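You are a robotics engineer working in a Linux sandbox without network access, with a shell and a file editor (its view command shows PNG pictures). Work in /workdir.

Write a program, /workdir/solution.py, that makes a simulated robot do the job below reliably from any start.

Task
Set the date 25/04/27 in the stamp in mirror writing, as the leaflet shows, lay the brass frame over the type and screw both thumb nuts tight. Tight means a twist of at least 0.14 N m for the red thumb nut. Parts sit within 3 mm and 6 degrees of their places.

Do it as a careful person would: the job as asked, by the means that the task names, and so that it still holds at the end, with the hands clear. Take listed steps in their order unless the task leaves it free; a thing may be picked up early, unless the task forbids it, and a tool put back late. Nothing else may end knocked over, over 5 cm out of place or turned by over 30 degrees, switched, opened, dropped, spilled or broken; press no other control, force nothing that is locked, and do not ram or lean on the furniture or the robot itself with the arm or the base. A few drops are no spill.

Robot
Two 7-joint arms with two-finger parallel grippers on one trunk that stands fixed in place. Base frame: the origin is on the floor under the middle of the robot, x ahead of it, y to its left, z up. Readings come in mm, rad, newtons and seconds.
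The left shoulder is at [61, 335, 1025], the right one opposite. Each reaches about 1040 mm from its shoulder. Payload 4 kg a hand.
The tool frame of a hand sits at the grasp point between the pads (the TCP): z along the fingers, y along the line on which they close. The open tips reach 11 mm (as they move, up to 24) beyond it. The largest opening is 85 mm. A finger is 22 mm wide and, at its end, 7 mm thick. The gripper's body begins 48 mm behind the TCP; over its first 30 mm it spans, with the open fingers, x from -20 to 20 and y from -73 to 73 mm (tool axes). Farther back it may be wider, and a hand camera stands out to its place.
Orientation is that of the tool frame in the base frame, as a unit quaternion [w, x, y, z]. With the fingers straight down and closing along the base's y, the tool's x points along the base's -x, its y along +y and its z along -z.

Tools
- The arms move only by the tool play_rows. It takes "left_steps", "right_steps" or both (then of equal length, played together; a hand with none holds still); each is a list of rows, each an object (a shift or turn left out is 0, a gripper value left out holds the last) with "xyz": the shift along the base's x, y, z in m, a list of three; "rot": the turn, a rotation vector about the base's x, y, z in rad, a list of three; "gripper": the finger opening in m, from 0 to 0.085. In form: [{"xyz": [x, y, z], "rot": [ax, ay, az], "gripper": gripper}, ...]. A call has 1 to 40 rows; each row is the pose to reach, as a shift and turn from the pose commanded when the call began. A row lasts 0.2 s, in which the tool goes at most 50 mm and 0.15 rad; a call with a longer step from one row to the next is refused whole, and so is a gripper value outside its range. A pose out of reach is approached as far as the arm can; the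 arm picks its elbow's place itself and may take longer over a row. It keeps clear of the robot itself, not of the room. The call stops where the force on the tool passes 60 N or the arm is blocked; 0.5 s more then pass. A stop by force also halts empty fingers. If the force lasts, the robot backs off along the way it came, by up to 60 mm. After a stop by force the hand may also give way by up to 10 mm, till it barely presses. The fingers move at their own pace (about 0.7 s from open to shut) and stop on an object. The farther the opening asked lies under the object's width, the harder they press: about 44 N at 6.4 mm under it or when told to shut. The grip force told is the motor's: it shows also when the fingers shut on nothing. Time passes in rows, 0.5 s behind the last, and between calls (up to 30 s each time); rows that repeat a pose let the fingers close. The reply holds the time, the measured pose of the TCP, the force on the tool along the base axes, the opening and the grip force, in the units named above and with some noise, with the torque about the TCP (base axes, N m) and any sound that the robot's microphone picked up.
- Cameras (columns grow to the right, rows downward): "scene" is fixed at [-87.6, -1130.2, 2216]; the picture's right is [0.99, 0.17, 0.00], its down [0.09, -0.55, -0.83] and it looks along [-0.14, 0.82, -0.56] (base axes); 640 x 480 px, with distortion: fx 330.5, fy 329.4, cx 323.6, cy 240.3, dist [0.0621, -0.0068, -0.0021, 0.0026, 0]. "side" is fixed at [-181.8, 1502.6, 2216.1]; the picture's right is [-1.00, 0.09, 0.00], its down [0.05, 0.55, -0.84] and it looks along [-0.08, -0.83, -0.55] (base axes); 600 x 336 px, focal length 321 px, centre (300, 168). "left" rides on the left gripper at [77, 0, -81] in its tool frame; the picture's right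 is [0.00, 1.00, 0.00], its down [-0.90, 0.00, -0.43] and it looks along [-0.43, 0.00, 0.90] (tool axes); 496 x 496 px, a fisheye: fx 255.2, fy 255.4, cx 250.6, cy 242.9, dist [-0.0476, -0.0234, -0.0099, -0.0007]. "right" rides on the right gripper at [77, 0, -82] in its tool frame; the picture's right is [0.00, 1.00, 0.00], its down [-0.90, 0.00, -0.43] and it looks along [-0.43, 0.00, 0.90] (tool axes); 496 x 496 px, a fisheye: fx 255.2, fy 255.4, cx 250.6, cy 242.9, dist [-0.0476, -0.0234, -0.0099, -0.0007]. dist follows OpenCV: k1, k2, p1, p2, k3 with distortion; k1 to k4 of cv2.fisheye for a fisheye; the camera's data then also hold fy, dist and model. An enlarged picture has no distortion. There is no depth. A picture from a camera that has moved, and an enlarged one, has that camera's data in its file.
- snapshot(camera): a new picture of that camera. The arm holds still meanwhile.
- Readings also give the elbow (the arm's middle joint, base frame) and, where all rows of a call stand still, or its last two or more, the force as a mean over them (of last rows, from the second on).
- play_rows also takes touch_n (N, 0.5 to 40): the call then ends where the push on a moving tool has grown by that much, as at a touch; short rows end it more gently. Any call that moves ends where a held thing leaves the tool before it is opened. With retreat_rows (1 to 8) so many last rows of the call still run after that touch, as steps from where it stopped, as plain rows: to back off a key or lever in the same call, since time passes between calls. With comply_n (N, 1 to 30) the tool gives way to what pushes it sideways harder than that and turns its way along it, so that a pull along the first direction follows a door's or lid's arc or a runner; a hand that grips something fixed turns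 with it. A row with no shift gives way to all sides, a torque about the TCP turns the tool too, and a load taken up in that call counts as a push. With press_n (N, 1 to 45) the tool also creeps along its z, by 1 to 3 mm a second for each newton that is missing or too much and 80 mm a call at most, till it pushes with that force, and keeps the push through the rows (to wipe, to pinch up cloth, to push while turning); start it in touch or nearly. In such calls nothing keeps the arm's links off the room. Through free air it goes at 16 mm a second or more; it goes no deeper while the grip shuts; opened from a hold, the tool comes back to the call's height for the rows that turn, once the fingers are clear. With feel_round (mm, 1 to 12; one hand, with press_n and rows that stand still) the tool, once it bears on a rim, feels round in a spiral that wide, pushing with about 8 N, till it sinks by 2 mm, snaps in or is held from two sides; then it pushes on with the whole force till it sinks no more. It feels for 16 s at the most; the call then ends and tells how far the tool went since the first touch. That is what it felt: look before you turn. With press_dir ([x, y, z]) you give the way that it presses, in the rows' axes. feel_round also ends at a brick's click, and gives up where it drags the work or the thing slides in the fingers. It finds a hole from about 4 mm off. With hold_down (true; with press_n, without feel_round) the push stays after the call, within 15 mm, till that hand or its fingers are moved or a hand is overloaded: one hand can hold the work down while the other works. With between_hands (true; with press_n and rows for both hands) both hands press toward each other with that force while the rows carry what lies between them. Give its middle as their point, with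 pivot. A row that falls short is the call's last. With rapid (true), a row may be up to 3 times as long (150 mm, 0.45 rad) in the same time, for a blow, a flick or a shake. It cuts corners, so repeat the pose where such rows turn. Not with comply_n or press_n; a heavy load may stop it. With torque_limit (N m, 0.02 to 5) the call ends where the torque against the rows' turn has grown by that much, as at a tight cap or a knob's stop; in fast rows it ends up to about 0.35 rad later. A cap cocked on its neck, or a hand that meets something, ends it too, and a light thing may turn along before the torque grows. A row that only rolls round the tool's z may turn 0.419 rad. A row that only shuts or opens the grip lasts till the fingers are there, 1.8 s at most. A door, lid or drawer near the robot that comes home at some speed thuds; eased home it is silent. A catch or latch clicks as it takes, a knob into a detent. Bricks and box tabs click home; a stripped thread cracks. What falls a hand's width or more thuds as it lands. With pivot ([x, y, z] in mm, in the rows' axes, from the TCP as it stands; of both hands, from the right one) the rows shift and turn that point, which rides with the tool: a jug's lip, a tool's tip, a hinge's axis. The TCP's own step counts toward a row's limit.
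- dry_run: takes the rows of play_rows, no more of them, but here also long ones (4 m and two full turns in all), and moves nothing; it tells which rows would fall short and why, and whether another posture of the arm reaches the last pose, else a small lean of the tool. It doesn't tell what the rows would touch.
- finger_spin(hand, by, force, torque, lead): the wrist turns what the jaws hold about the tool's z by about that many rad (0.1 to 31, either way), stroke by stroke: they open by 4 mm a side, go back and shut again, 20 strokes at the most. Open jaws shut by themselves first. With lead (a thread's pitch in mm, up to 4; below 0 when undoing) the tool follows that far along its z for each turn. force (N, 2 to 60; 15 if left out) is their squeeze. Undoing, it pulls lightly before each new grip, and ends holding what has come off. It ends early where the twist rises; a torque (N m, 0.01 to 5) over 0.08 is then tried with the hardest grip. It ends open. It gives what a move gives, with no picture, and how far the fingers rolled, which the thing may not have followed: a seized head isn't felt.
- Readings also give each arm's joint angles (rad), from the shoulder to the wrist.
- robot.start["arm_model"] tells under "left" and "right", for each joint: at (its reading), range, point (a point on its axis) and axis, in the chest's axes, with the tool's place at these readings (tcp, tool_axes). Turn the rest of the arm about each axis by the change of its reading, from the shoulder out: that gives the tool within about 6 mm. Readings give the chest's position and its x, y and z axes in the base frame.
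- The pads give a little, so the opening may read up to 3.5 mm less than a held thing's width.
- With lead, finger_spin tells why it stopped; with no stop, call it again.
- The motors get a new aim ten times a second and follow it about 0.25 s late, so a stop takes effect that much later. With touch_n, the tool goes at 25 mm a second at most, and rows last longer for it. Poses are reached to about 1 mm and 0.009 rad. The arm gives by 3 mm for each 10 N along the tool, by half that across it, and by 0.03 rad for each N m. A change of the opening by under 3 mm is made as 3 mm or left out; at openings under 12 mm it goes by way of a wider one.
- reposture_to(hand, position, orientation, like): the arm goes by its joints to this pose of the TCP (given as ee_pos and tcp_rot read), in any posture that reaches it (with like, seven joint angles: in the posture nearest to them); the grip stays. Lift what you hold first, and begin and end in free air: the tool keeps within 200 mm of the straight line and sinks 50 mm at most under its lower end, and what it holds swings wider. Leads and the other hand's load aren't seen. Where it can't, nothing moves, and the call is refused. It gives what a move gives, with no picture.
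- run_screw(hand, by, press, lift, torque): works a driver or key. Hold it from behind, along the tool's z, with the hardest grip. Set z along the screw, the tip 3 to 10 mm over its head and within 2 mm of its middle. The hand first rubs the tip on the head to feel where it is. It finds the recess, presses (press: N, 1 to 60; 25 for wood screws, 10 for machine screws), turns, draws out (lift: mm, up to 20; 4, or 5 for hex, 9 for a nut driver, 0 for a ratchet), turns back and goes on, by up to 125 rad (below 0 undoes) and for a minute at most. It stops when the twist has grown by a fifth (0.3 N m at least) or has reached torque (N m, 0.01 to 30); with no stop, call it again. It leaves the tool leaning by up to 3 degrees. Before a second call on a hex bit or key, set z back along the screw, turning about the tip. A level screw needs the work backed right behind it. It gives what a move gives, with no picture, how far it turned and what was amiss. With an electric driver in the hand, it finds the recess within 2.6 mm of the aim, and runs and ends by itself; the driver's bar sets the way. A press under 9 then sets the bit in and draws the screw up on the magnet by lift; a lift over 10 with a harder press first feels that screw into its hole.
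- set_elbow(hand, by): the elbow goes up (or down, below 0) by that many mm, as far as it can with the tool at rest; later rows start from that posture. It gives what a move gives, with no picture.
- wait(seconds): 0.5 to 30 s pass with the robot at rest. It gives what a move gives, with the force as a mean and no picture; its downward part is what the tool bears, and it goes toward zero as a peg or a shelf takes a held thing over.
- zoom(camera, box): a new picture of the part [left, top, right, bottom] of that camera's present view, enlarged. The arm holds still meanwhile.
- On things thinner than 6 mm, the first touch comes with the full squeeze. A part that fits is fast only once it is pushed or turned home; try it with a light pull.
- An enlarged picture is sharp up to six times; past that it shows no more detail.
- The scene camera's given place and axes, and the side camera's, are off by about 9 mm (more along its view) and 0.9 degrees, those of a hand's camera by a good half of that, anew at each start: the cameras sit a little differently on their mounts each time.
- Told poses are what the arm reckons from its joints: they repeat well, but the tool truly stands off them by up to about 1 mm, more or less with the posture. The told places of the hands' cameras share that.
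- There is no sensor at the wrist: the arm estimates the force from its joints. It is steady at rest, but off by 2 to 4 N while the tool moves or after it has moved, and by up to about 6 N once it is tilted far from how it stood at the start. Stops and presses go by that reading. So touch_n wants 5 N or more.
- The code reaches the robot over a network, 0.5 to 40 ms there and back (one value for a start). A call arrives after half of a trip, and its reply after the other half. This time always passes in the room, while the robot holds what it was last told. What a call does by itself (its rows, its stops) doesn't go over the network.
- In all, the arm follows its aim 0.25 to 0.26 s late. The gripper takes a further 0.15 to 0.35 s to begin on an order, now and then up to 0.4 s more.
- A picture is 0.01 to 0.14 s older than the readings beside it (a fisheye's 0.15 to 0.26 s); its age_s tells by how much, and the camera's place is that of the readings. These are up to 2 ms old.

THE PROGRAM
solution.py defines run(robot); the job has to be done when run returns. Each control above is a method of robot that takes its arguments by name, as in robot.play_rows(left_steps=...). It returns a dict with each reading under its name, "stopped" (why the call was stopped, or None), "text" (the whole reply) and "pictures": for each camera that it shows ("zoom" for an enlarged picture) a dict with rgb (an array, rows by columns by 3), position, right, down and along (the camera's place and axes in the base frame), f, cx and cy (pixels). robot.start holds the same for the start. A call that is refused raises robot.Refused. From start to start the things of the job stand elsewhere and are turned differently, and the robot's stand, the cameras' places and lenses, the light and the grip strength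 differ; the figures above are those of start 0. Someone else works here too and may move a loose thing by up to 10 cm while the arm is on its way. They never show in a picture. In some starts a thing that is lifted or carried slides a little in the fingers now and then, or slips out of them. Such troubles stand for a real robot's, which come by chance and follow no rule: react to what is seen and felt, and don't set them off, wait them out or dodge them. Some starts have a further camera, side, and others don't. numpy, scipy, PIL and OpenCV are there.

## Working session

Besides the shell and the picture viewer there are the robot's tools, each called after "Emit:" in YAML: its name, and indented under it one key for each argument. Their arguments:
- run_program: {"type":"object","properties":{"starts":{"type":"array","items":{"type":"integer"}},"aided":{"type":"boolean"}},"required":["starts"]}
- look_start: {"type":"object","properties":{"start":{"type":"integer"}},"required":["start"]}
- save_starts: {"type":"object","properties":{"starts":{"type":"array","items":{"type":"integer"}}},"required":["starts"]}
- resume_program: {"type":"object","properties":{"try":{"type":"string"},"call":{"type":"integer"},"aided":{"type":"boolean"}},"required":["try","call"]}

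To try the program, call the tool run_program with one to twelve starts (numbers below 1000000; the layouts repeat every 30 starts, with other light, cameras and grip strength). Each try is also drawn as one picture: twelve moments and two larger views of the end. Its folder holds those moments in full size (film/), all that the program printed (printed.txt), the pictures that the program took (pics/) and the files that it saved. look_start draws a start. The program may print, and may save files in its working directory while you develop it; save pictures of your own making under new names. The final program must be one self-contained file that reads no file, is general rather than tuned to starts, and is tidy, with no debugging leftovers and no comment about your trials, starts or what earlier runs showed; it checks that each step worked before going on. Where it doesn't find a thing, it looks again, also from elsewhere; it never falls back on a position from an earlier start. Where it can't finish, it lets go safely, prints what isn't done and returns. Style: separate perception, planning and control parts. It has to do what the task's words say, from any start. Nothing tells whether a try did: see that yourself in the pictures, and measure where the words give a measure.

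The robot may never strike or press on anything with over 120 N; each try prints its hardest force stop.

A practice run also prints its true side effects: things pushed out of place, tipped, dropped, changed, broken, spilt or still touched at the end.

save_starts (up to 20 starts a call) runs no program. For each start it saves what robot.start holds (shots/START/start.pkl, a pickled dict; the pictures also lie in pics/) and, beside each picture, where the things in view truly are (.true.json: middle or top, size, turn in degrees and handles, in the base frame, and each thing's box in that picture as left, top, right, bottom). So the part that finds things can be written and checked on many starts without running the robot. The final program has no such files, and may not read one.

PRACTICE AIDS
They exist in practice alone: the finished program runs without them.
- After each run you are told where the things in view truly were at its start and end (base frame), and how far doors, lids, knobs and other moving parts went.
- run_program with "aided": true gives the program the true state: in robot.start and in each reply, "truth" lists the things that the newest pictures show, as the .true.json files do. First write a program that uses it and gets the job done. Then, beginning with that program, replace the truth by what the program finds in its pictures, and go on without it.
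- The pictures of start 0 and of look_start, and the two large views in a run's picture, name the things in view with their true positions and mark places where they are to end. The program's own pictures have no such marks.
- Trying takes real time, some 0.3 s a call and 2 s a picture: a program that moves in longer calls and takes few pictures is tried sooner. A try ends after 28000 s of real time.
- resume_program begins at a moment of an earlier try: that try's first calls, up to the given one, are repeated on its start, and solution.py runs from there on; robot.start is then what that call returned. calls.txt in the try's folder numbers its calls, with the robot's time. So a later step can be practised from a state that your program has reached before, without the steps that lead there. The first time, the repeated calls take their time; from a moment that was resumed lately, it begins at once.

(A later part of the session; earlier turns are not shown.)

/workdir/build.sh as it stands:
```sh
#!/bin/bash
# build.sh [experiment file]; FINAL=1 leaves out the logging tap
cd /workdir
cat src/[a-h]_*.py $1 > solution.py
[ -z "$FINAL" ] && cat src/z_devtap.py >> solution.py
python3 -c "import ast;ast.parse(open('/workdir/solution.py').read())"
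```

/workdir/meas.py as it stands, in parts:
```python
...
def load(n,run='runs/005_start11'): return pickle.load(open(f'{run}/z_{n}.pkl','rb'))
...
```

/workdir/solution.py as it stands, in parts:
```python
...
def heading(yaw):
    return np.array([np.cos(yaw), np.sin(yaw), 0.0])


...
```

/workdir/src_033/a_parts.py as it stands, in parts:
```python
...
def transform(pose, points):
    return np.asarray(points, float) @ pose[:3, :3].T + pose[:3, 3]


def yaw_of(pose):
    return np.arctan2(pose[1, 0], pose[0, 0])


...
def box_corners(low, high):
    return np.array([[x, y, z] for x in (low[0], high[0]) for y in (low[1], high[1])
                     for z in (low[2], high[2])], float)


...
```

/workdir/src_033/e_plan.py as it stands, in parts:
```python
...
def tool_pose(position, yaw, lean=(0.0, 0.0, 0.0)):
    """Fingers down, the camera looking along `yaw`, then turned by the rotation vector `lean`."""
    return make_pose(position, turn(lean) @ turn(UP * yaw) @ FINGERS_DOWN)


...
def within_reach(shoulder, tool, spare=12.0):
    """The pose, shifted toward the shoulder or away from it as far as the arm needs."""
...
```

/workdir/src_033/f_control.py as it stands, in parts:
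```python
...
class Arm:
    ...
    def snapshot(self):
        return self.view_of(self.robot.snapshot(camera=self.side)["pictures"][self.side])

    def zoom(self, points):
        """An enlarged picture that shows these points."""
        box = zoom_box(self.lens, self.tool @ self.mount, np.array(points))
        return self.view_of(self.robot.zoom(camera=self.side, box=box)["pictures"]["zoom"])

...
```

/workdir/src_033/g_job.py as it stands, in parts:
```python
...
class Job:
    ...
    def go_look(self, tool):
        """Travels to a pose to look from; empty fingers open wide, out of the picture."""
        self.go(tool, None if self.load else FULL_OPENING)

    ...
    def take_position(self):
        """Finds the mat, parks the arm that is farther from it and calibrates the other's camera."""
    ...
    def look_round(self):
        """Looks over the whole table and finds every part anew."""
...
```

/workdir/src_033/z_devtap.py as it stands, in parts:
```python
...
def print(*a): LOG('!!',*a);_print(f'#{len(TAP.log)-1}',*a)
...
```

View /workdir/pics/m.png

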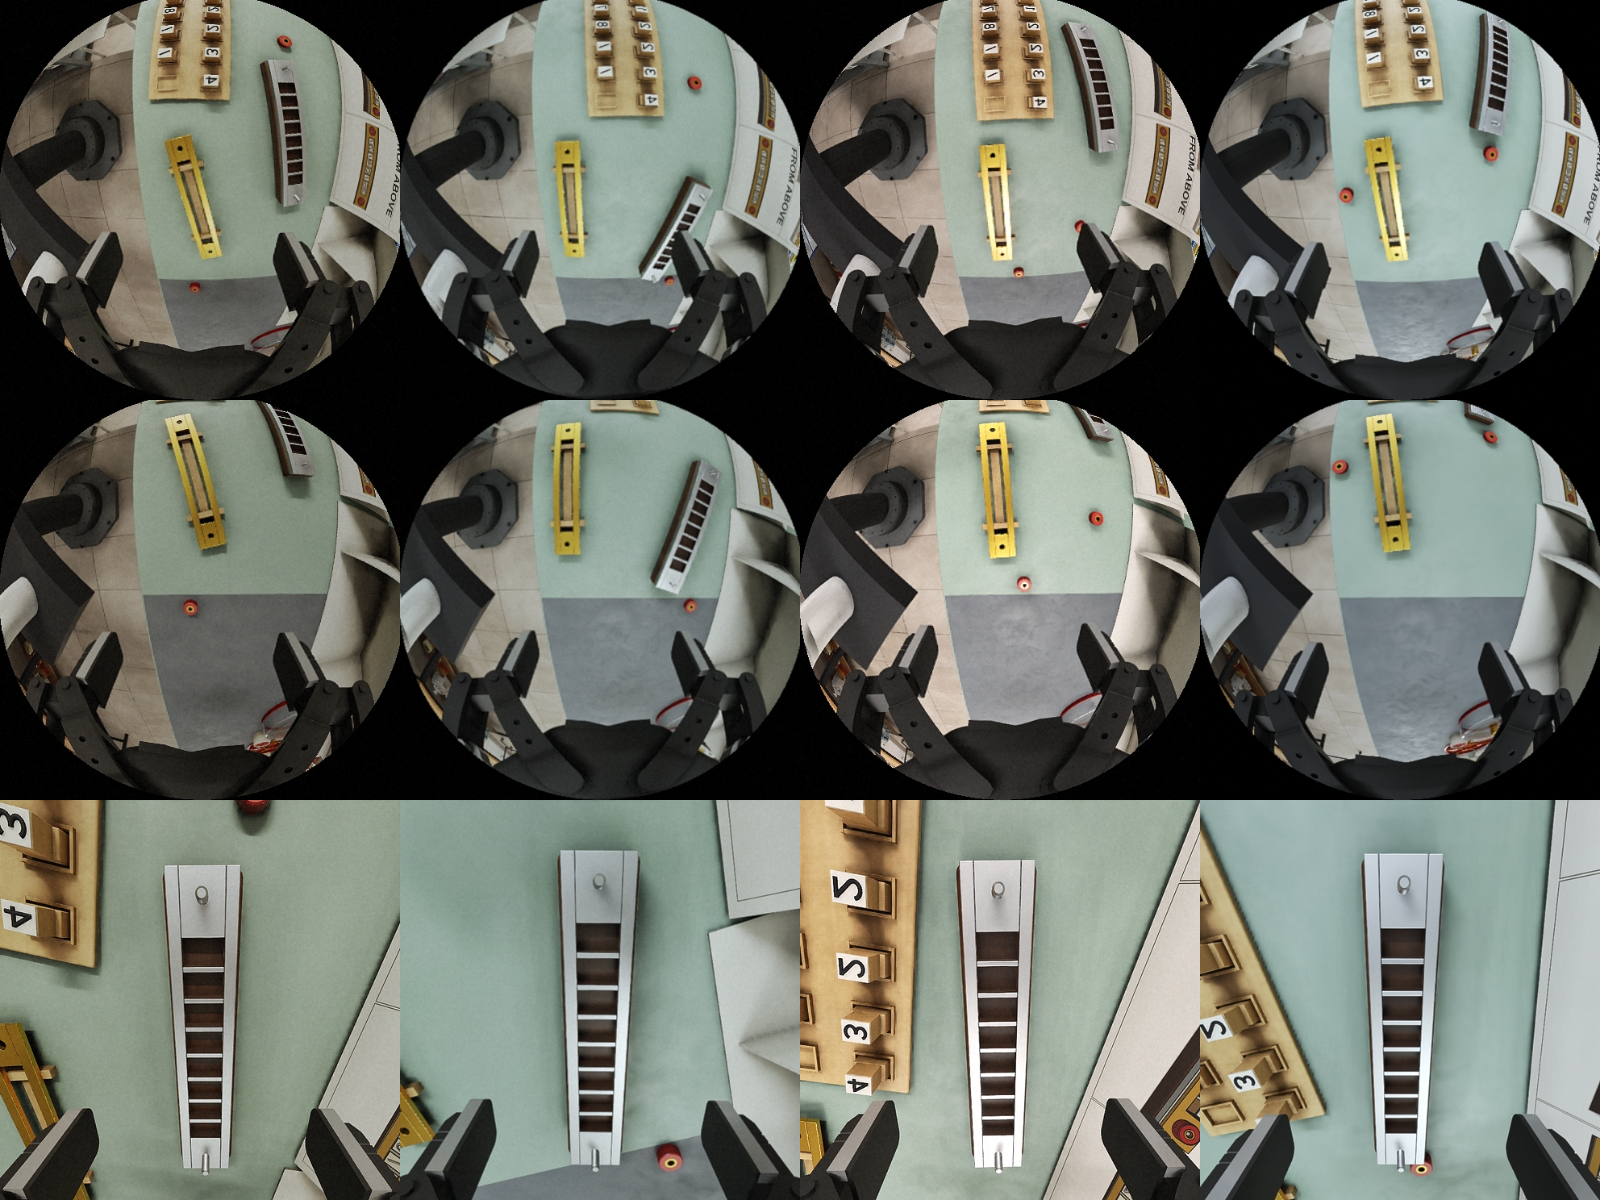

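```bash
cd /workdir; cat > exp/sides.py <<'E'


def run(robot):
    job = Job(robot)
    job.take_position()
    job.look_round()
    arm, bench = job.arm, job.bench
    h = bench.holder
    for n, (x, y) in enumerate(((20, -110), (20, 60), (190, 0), (-110, 0))):
        job.go_look(within_reach(bench.shoulder, tool_pose(transform(h, [x, y, 85]), yaw_of(h))))
        view = arm.zoom(transform(h, box_corners((-110, -26, -34), (110, 26, 18))))
        cv2.imwrite(f"side{n}.png", view.rgb[..., ::-1])
    job.go_look(within_reach(bench.shoulder, tool_pose(transform(bench.mat, [-60, -40, 210]), yaw_of(bench.mat) - 1.4)))
    view = arm.snapshot()
    cv2.imwrite("leaf.png", view.rgb[..., ::-1])
E
cat mkexp.sh; ls shots | head -40; python3 - <<'E'
import json,glob
for s in range(30):
    f=glob.glob(f'/workdir/shots/{s}/pics/*.true.json')
    d={}
    for g in f:
        j=json.load(open(g));j=j['things'] if isinstance(j,dict) else j
        for t in j: d[t['name']]=t
    if d:
        h=d.get('date stamp holder');r=d.get('type rack') or d.get('zero type')
        print(s,{k:v for k,v in (h or {}).items() if 'turn' in k},{k:v for k,v in (r or {}).items() if 'turn' in k})
print(h)
E
```

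```text
#!/bin/bash
# mkexp.sh SEED UNTIL 'plan expr'
cd /workdir; ./build.sh; cat exp/inject.py >> solution.py; echo "SEED=$1;UNTIL=$2;PLAN=lambda rng:$3" >> solution.py; python3 -c "import ast;ast.parse(open('/workdir/solution.py').read())"
0
1
10
11
12
13
14
15
16
17
18
19
2
20
21
22
23
24
25
26
27
28
29
3
4
5
6
7
8
9
0 {} {}
1 {} {}
2 {} {}
3 {} {}
4 {} {}
5 {} {}
6 {} {}
7 {} {}
8 {} {}
9 {} {}
10 {} {}
11 {} {}
12 {} {}
13 {} {}
14 {} {}
15 {} {}
16 {} {}
17 {} {}
18 {} {}
19 {} {}
20 {} {}
21 {} {}
22 {} {}
23 {} {}
24 {} {}
25 {} {}
26 {} {}
27 {} {}
28 {} {}
29 {} {}
{'name': 'date stamp holder', 'centre': [600.0, -436.0, 745.0], 'size': [208.0, 44.0, 51.0], 'yaw': -136.0, 'tilt': 0, 'foot_top_z': [720.0, 771.0], 'box': [42, 259, 118, 338]}
```

```bash
cd /workdir; python3 - <<'E'
import json,glob,cv2,numpy as np
for s in range(30):
    d={}
    for g in glob.glob(f'/workdir/shots/{s}/pics/*.true.json'):
        j=json.load(open(g));j=j['things'] if isinstance(j,dict) else j
        for t in j: d[t['name']]=t
    h=d.get('date stamp holder');r=d.get('date stamp leaflet') or d.get('type rack')
    if h and r: print(s,round((h['yaw']-r['yaw']+180)%360-180),end=' | ')
T=[]
for r,f,c in (('100','011',(355,165)),('102','013',(350,155)),('109','011',(355,110)),('110','011',(365,100))):
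    im=cv2.imread(f'runs/033_start{r}/pics/{f}_right.png');x,y=c
    p=im[y-100:y+100,x-48:x+48].astype(np.float32);p=(255*(p/255)**0.55).astype(np.uint8)
    T.append(cv2.resize(p,None,fx=4,fy=4,interpolation=cv2.INTER_CUBIC))
cv2.imwrite('pics/m.png',np.hstack(T))
E
```

```text
1 -21 | 3 167 | 4 8 | 5 170 | 6 176 | 7 177 | 8 2 | 11 -2 | 12 162 | 13 -34 | 14 -1 | 15 -31 | 17 30 | 18 -10 | 20 -13 | 21 -18 | 25 24 | 26 -174 | 27 -38 | 28 -17 | 29 -3 | 
```

View /workdir/pics/m.png

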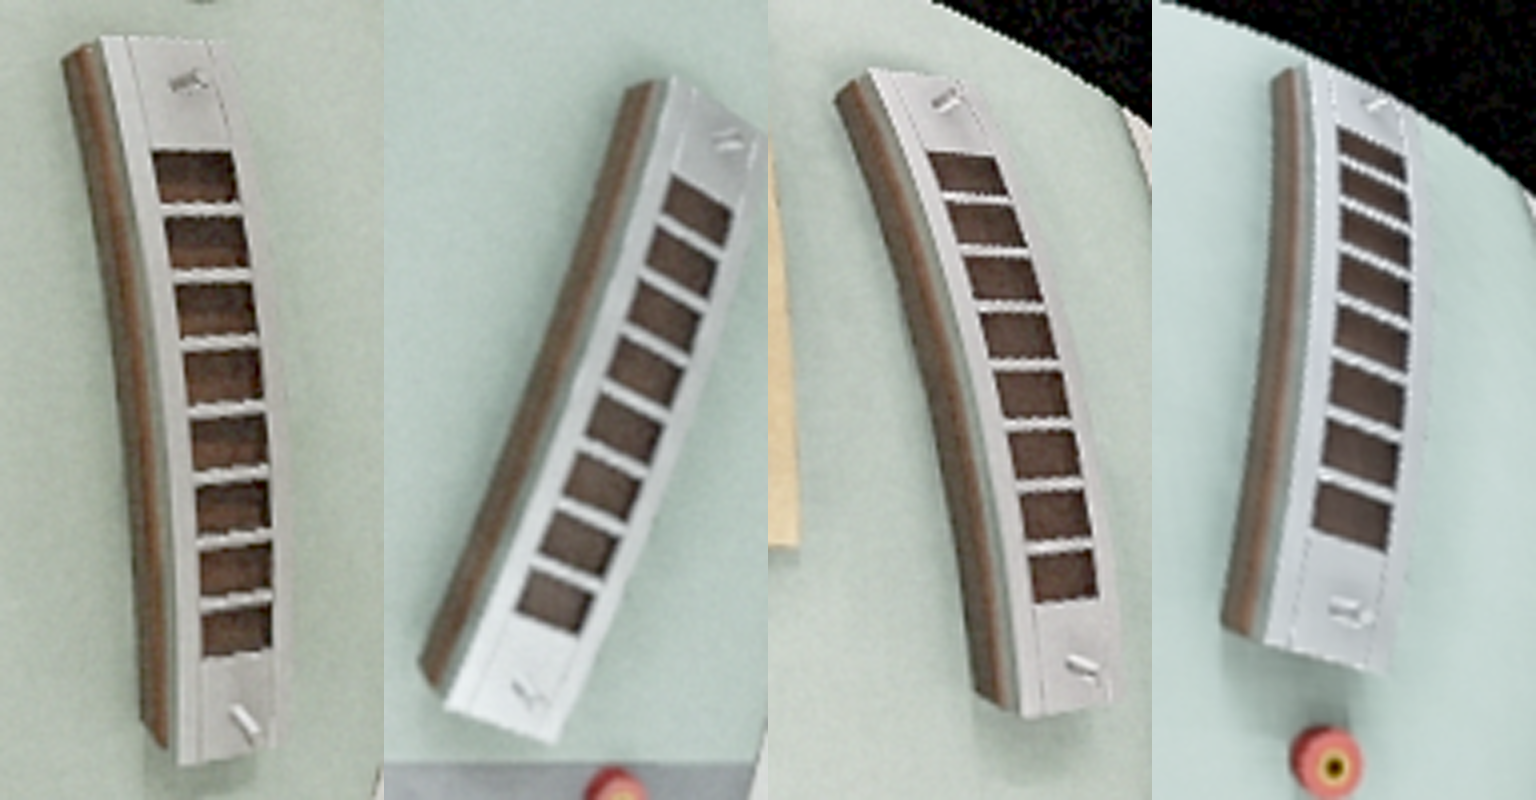

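Emit:
look_start:
  start: 12

```text
time_s: 0.0
left_ee_pos: [376.3, -9.3, 980.3]
left_tcp_rot: [0.0, -0.001, 1.0, 0.0]
left_wrist_force: [0.0, 0.0, 0.0]
left_ft_torque: [0.0, 0.0, 0.0]
left_gripper_width: 85.1
left_gripper_force: 0.0
left_joint angles: [0.754, 0.426, -0.094, 1.532, 0.042, 1.183, 2.285]
left_elbow: [190.1, 214.8, 1408.2]
right_ee_pos: [511.9, -551.3, 977.7]
right_tcp_rot: [0.0, 0.0, 1.0, 0.0]
right_wrist_force: [0.0, 0.0, 0.0]
right_ft_torque: [0.0, 0.0, 0.0]
right_gripper_width: 85.1
right_gripper_force: 0.0
right_joint angles: [-0.08, 0.559, 0.632, 1.412, -0.332, 1.279, -2.407]
right_elbow: [285.0, -355.0, 1380.1]
chest position: [-0.1, -0.1, 1024.7]
chest axes: [[1.0, 0.0, 0.0], [0.0, 1.0, 0.0], [0.0, 0.0, 1.0]]
pictures: runs/034_start12/pics/000_scene.png, runs/034_start12/pics/000_right.png, runs/034_start12/pics/000_left.png, runs/034_start12/pics/000_side.png
```

```bash
cd /workdir; rm exp/sides.py; find runs -name "*leaf*" | head; ls runs | head -30; find runs/00[0-3]* -name "*.png" | head -30
```

```text
003_start0
004_start11
005_start11
006_start11
007_start11
008_start11
009_start11
010_start30
010_start31
010_start33
010_start36
010_start39
010_start42
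010_start44
010_start45
010_start47
010_start50
010_start53
010_start57
011_start60
011_start69
011_start71
012_start62
012_start63
012_start64
012_start66
012_start68
012_start70
012_start72
012_start74
runs/003_start0/film.png
```

View /workdir/runs/034_start12/pics/000_right.png

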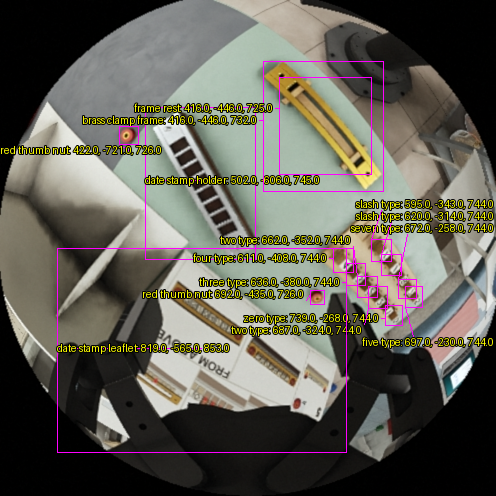

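```bash
cd /workdir; python3 - <<'E'
import json,glob,cv2,numpy as np
best=[]
for s in range(30):
    for g in glob.glob(f'/workdir/shots/{s}/pics/*.true.json'):
        j=json.load(open(g));j=j['things'] if isinstance(j,dict) else j
        for t in j:
            if t['name']=='date stamp leaflet':
                b=t['box'];best.append(((b[2]-b[0])*(b[3]-b[1]),g,b))
best.sort(reverse=True);print(best[:6])
T=[]
for a,g,b in best[:3]:
    im=cv2.imread(g.replace('.true.json','.png'));T.append(cv2.resize(im,(600,600),interpolation=cv2.INTER_CUBIC))
cv2.imwrite('pics/m.png',np.hstack(T))
E
```

```text
[(76212, '/workdir/shots/4/pics/000_left.true.json', [227, 129, 488, 421]), (72136, '/workdir/shots/17/pics/000_left.true.json', [233, 130, 487, 414]), (58956, '/workdir/shots/12/pics/000_right.true.json', [57, 248, 346, 452]), (50052, '/workdir/shots/28/pics/000_right.true.json', [127, 261, 385, 455]), (45156, '/workdir/shots/13/pics/000_right.true.json', [166, 230, 379, 442]), (40848, '/workdir/shots/6/pics/000_right.true.json', [131, 246, 353, 430])]
```

View /workdir/pics/m.png

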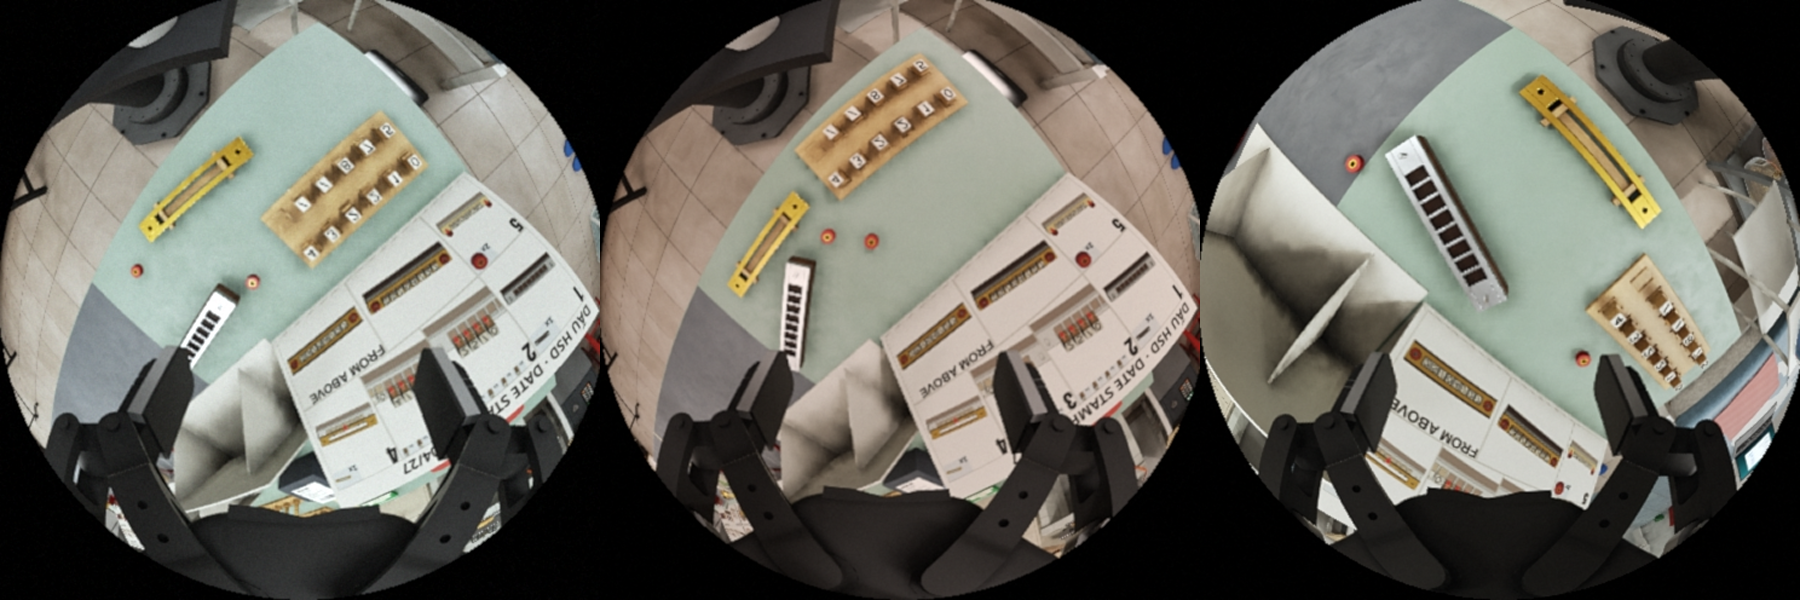

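```bash
cd /workdir; FINAL=1 ./build.sh; cat >> solution.py <<'E'


def run(robot):
    job = Job(robot)
    job.take_position()
    arm, bench = job.arm, job.bench
    for n, x in enumerate((-150, -20)):
        job.go_look(within_reach(bench.shoulder, tool_pose(transform(bench.mat, [x, 60, 260]), yaw_of(bench.mat) + 1.2, -0.6 * heading(yaw_of(bench.mat) + np.pi))))
        view = arm.snapshot()
        cv2.imwrite(f"leaf{n}.png", view.rgb[..., ::-1])
        view = arm.zoom(transform(bench.mat, box_corners((x - 90, 215, 110), (x + 90, 280, 240))))
        cv2.imwrite(f"leafz{n}.png", view.rgb[..., ::-1])
        view = arm.zoom(transform(bench.mat, box_corners((x - 60, 165, 0), (x + 130, 215, 110))))
        cv2.imwrite(f"leafy{n}.png", view.rgb[..., ::-1])
E
```

```text
(no output)
```

Emit:
run_program:
  starts: [4]
  aided: true

```text
start 4: the program ran to its end; ended at 11 s after 12 calls; force stops 0; side effects: none; picture: runs/035_start4/film.png
truly, at the start (base frame, mm): date stamp holder middle [634.0, 408.0, 745.0], turned -37.0 degrees; zero type middle [347.0, 731.0, 744.0], turned -45.0 degrees; two type middle [400.0, 677.0, 744.0], turned -45.0 degrees; two type middle [427.0, 650.0, 744.0], turned -45.0 degrees; four type middle [480.0, 596.0, 744.0], turned -45.0 degrees; five type middle [307.0, 692.0, 744.0], turned -45.0 degrees; seven type middle [334.0, 665.0, 744.0], turned -45.0 degrees; slash type middle [387.0, 611.0, 744.0], turned -45.0 degrees; slash type middle [414.0, 584.0, 744.0], turned -45.0 degrees; brass clamp frame middle [391.0, 422.0, 732.0], turned -55.0 degrees; red thumb nut middle [515.0, 306.0, 726.0], turned 70.0 degrees; red thumb nut middle [536.0, 508.0, 726.0], turned -148.0 degrees;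 three type middle [454.0, 623.0, 744.0], turned -45.0 degrees; date stamp leaflet middle [565.0, 749.0, 853.0], turned -45.0 degrees; eight type middle [361.0, 638.0, 744.0], turned -45.0 degrees; one type middle [374.0, 704.0, 744.0], turned -45.0 degrees
truly, at the end (base frame, mm): date stamp holder middle [634.0, 408.0, 745.0], turned -37.0 degrees; zero type middle [347.0, 731.0, 744.0], turned -45.0 degrees; two type middle [400.0, 677.0, 744.0], turned -45.0 degrees; two type middle [427.0, 650.0, 744.0], turned -45.0 degrees; four type middle [480.0, 596.0, 744.0], turned -45.0 degrees; five type middle [307.0, 692.0, 744.0], turned -45.0 degrees; seven type middle [334.0, 665.0, 744.0], turned -45.0 degrees; slash type middle [387.0, 611.0, 744.0], turned -45.0 degrees; slash type middle [414.0, 584.0, 744.0], turned -45.0 degrees; brass clamp frame middle [391.0, 422.0, 732.0], turned -55.0 degrees; red thumb nut middle [515.0, 306.0, 726.0], turned 70.0 degrees; red thumb nut middle [536.0, 508.0, 726.0], turned -148.0 degrees; three type middle [454.0, 623.0, 744.0], turned -45.0 degrees; date stamp leaflet middle [565.0, 749.0, 853.0], turned -45.0 degrees; eight type middle [361.0, 638.0, 744.0], turned -45.0 degrees; type rack middle [394.0, 644.0, 726.0], turned -45.0 degrees
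```

```bash
cd /workdir; FINAL=1 ./build.sh; cmp solution.py solution_033.py; d=$(ls -d runs/035*); ls $d; python3 - <<E
import cv2,numpy as np
R=[]
for n in (0,1):
    row=[]
    for k in ('leaf','leafz','leafy'):
        im=cv2.imread(f'$d/{k}{n}.png');s=min(640/im.shape[1],560/im.shape[0]);im=cv2.resize(im,None,fx=s,fy=s,interpolation=cv2.INTER_CUBIC);c=np.zeros((560,640,3),np.uint8);c[:im.shape[0],:im.shape[1]]=im[:560,:640];row.append(c)
    R.append(np.hstack(row))
cv2.imwrite('pics/m.png',np.vstack(R))
E
```

```text
calls.txt
film
film.png
leaf0.png
leaf1.png
leafy0.png
leafy1.png
leafz0.png
leafz1.png
pics
printed.txt
solution.py
```

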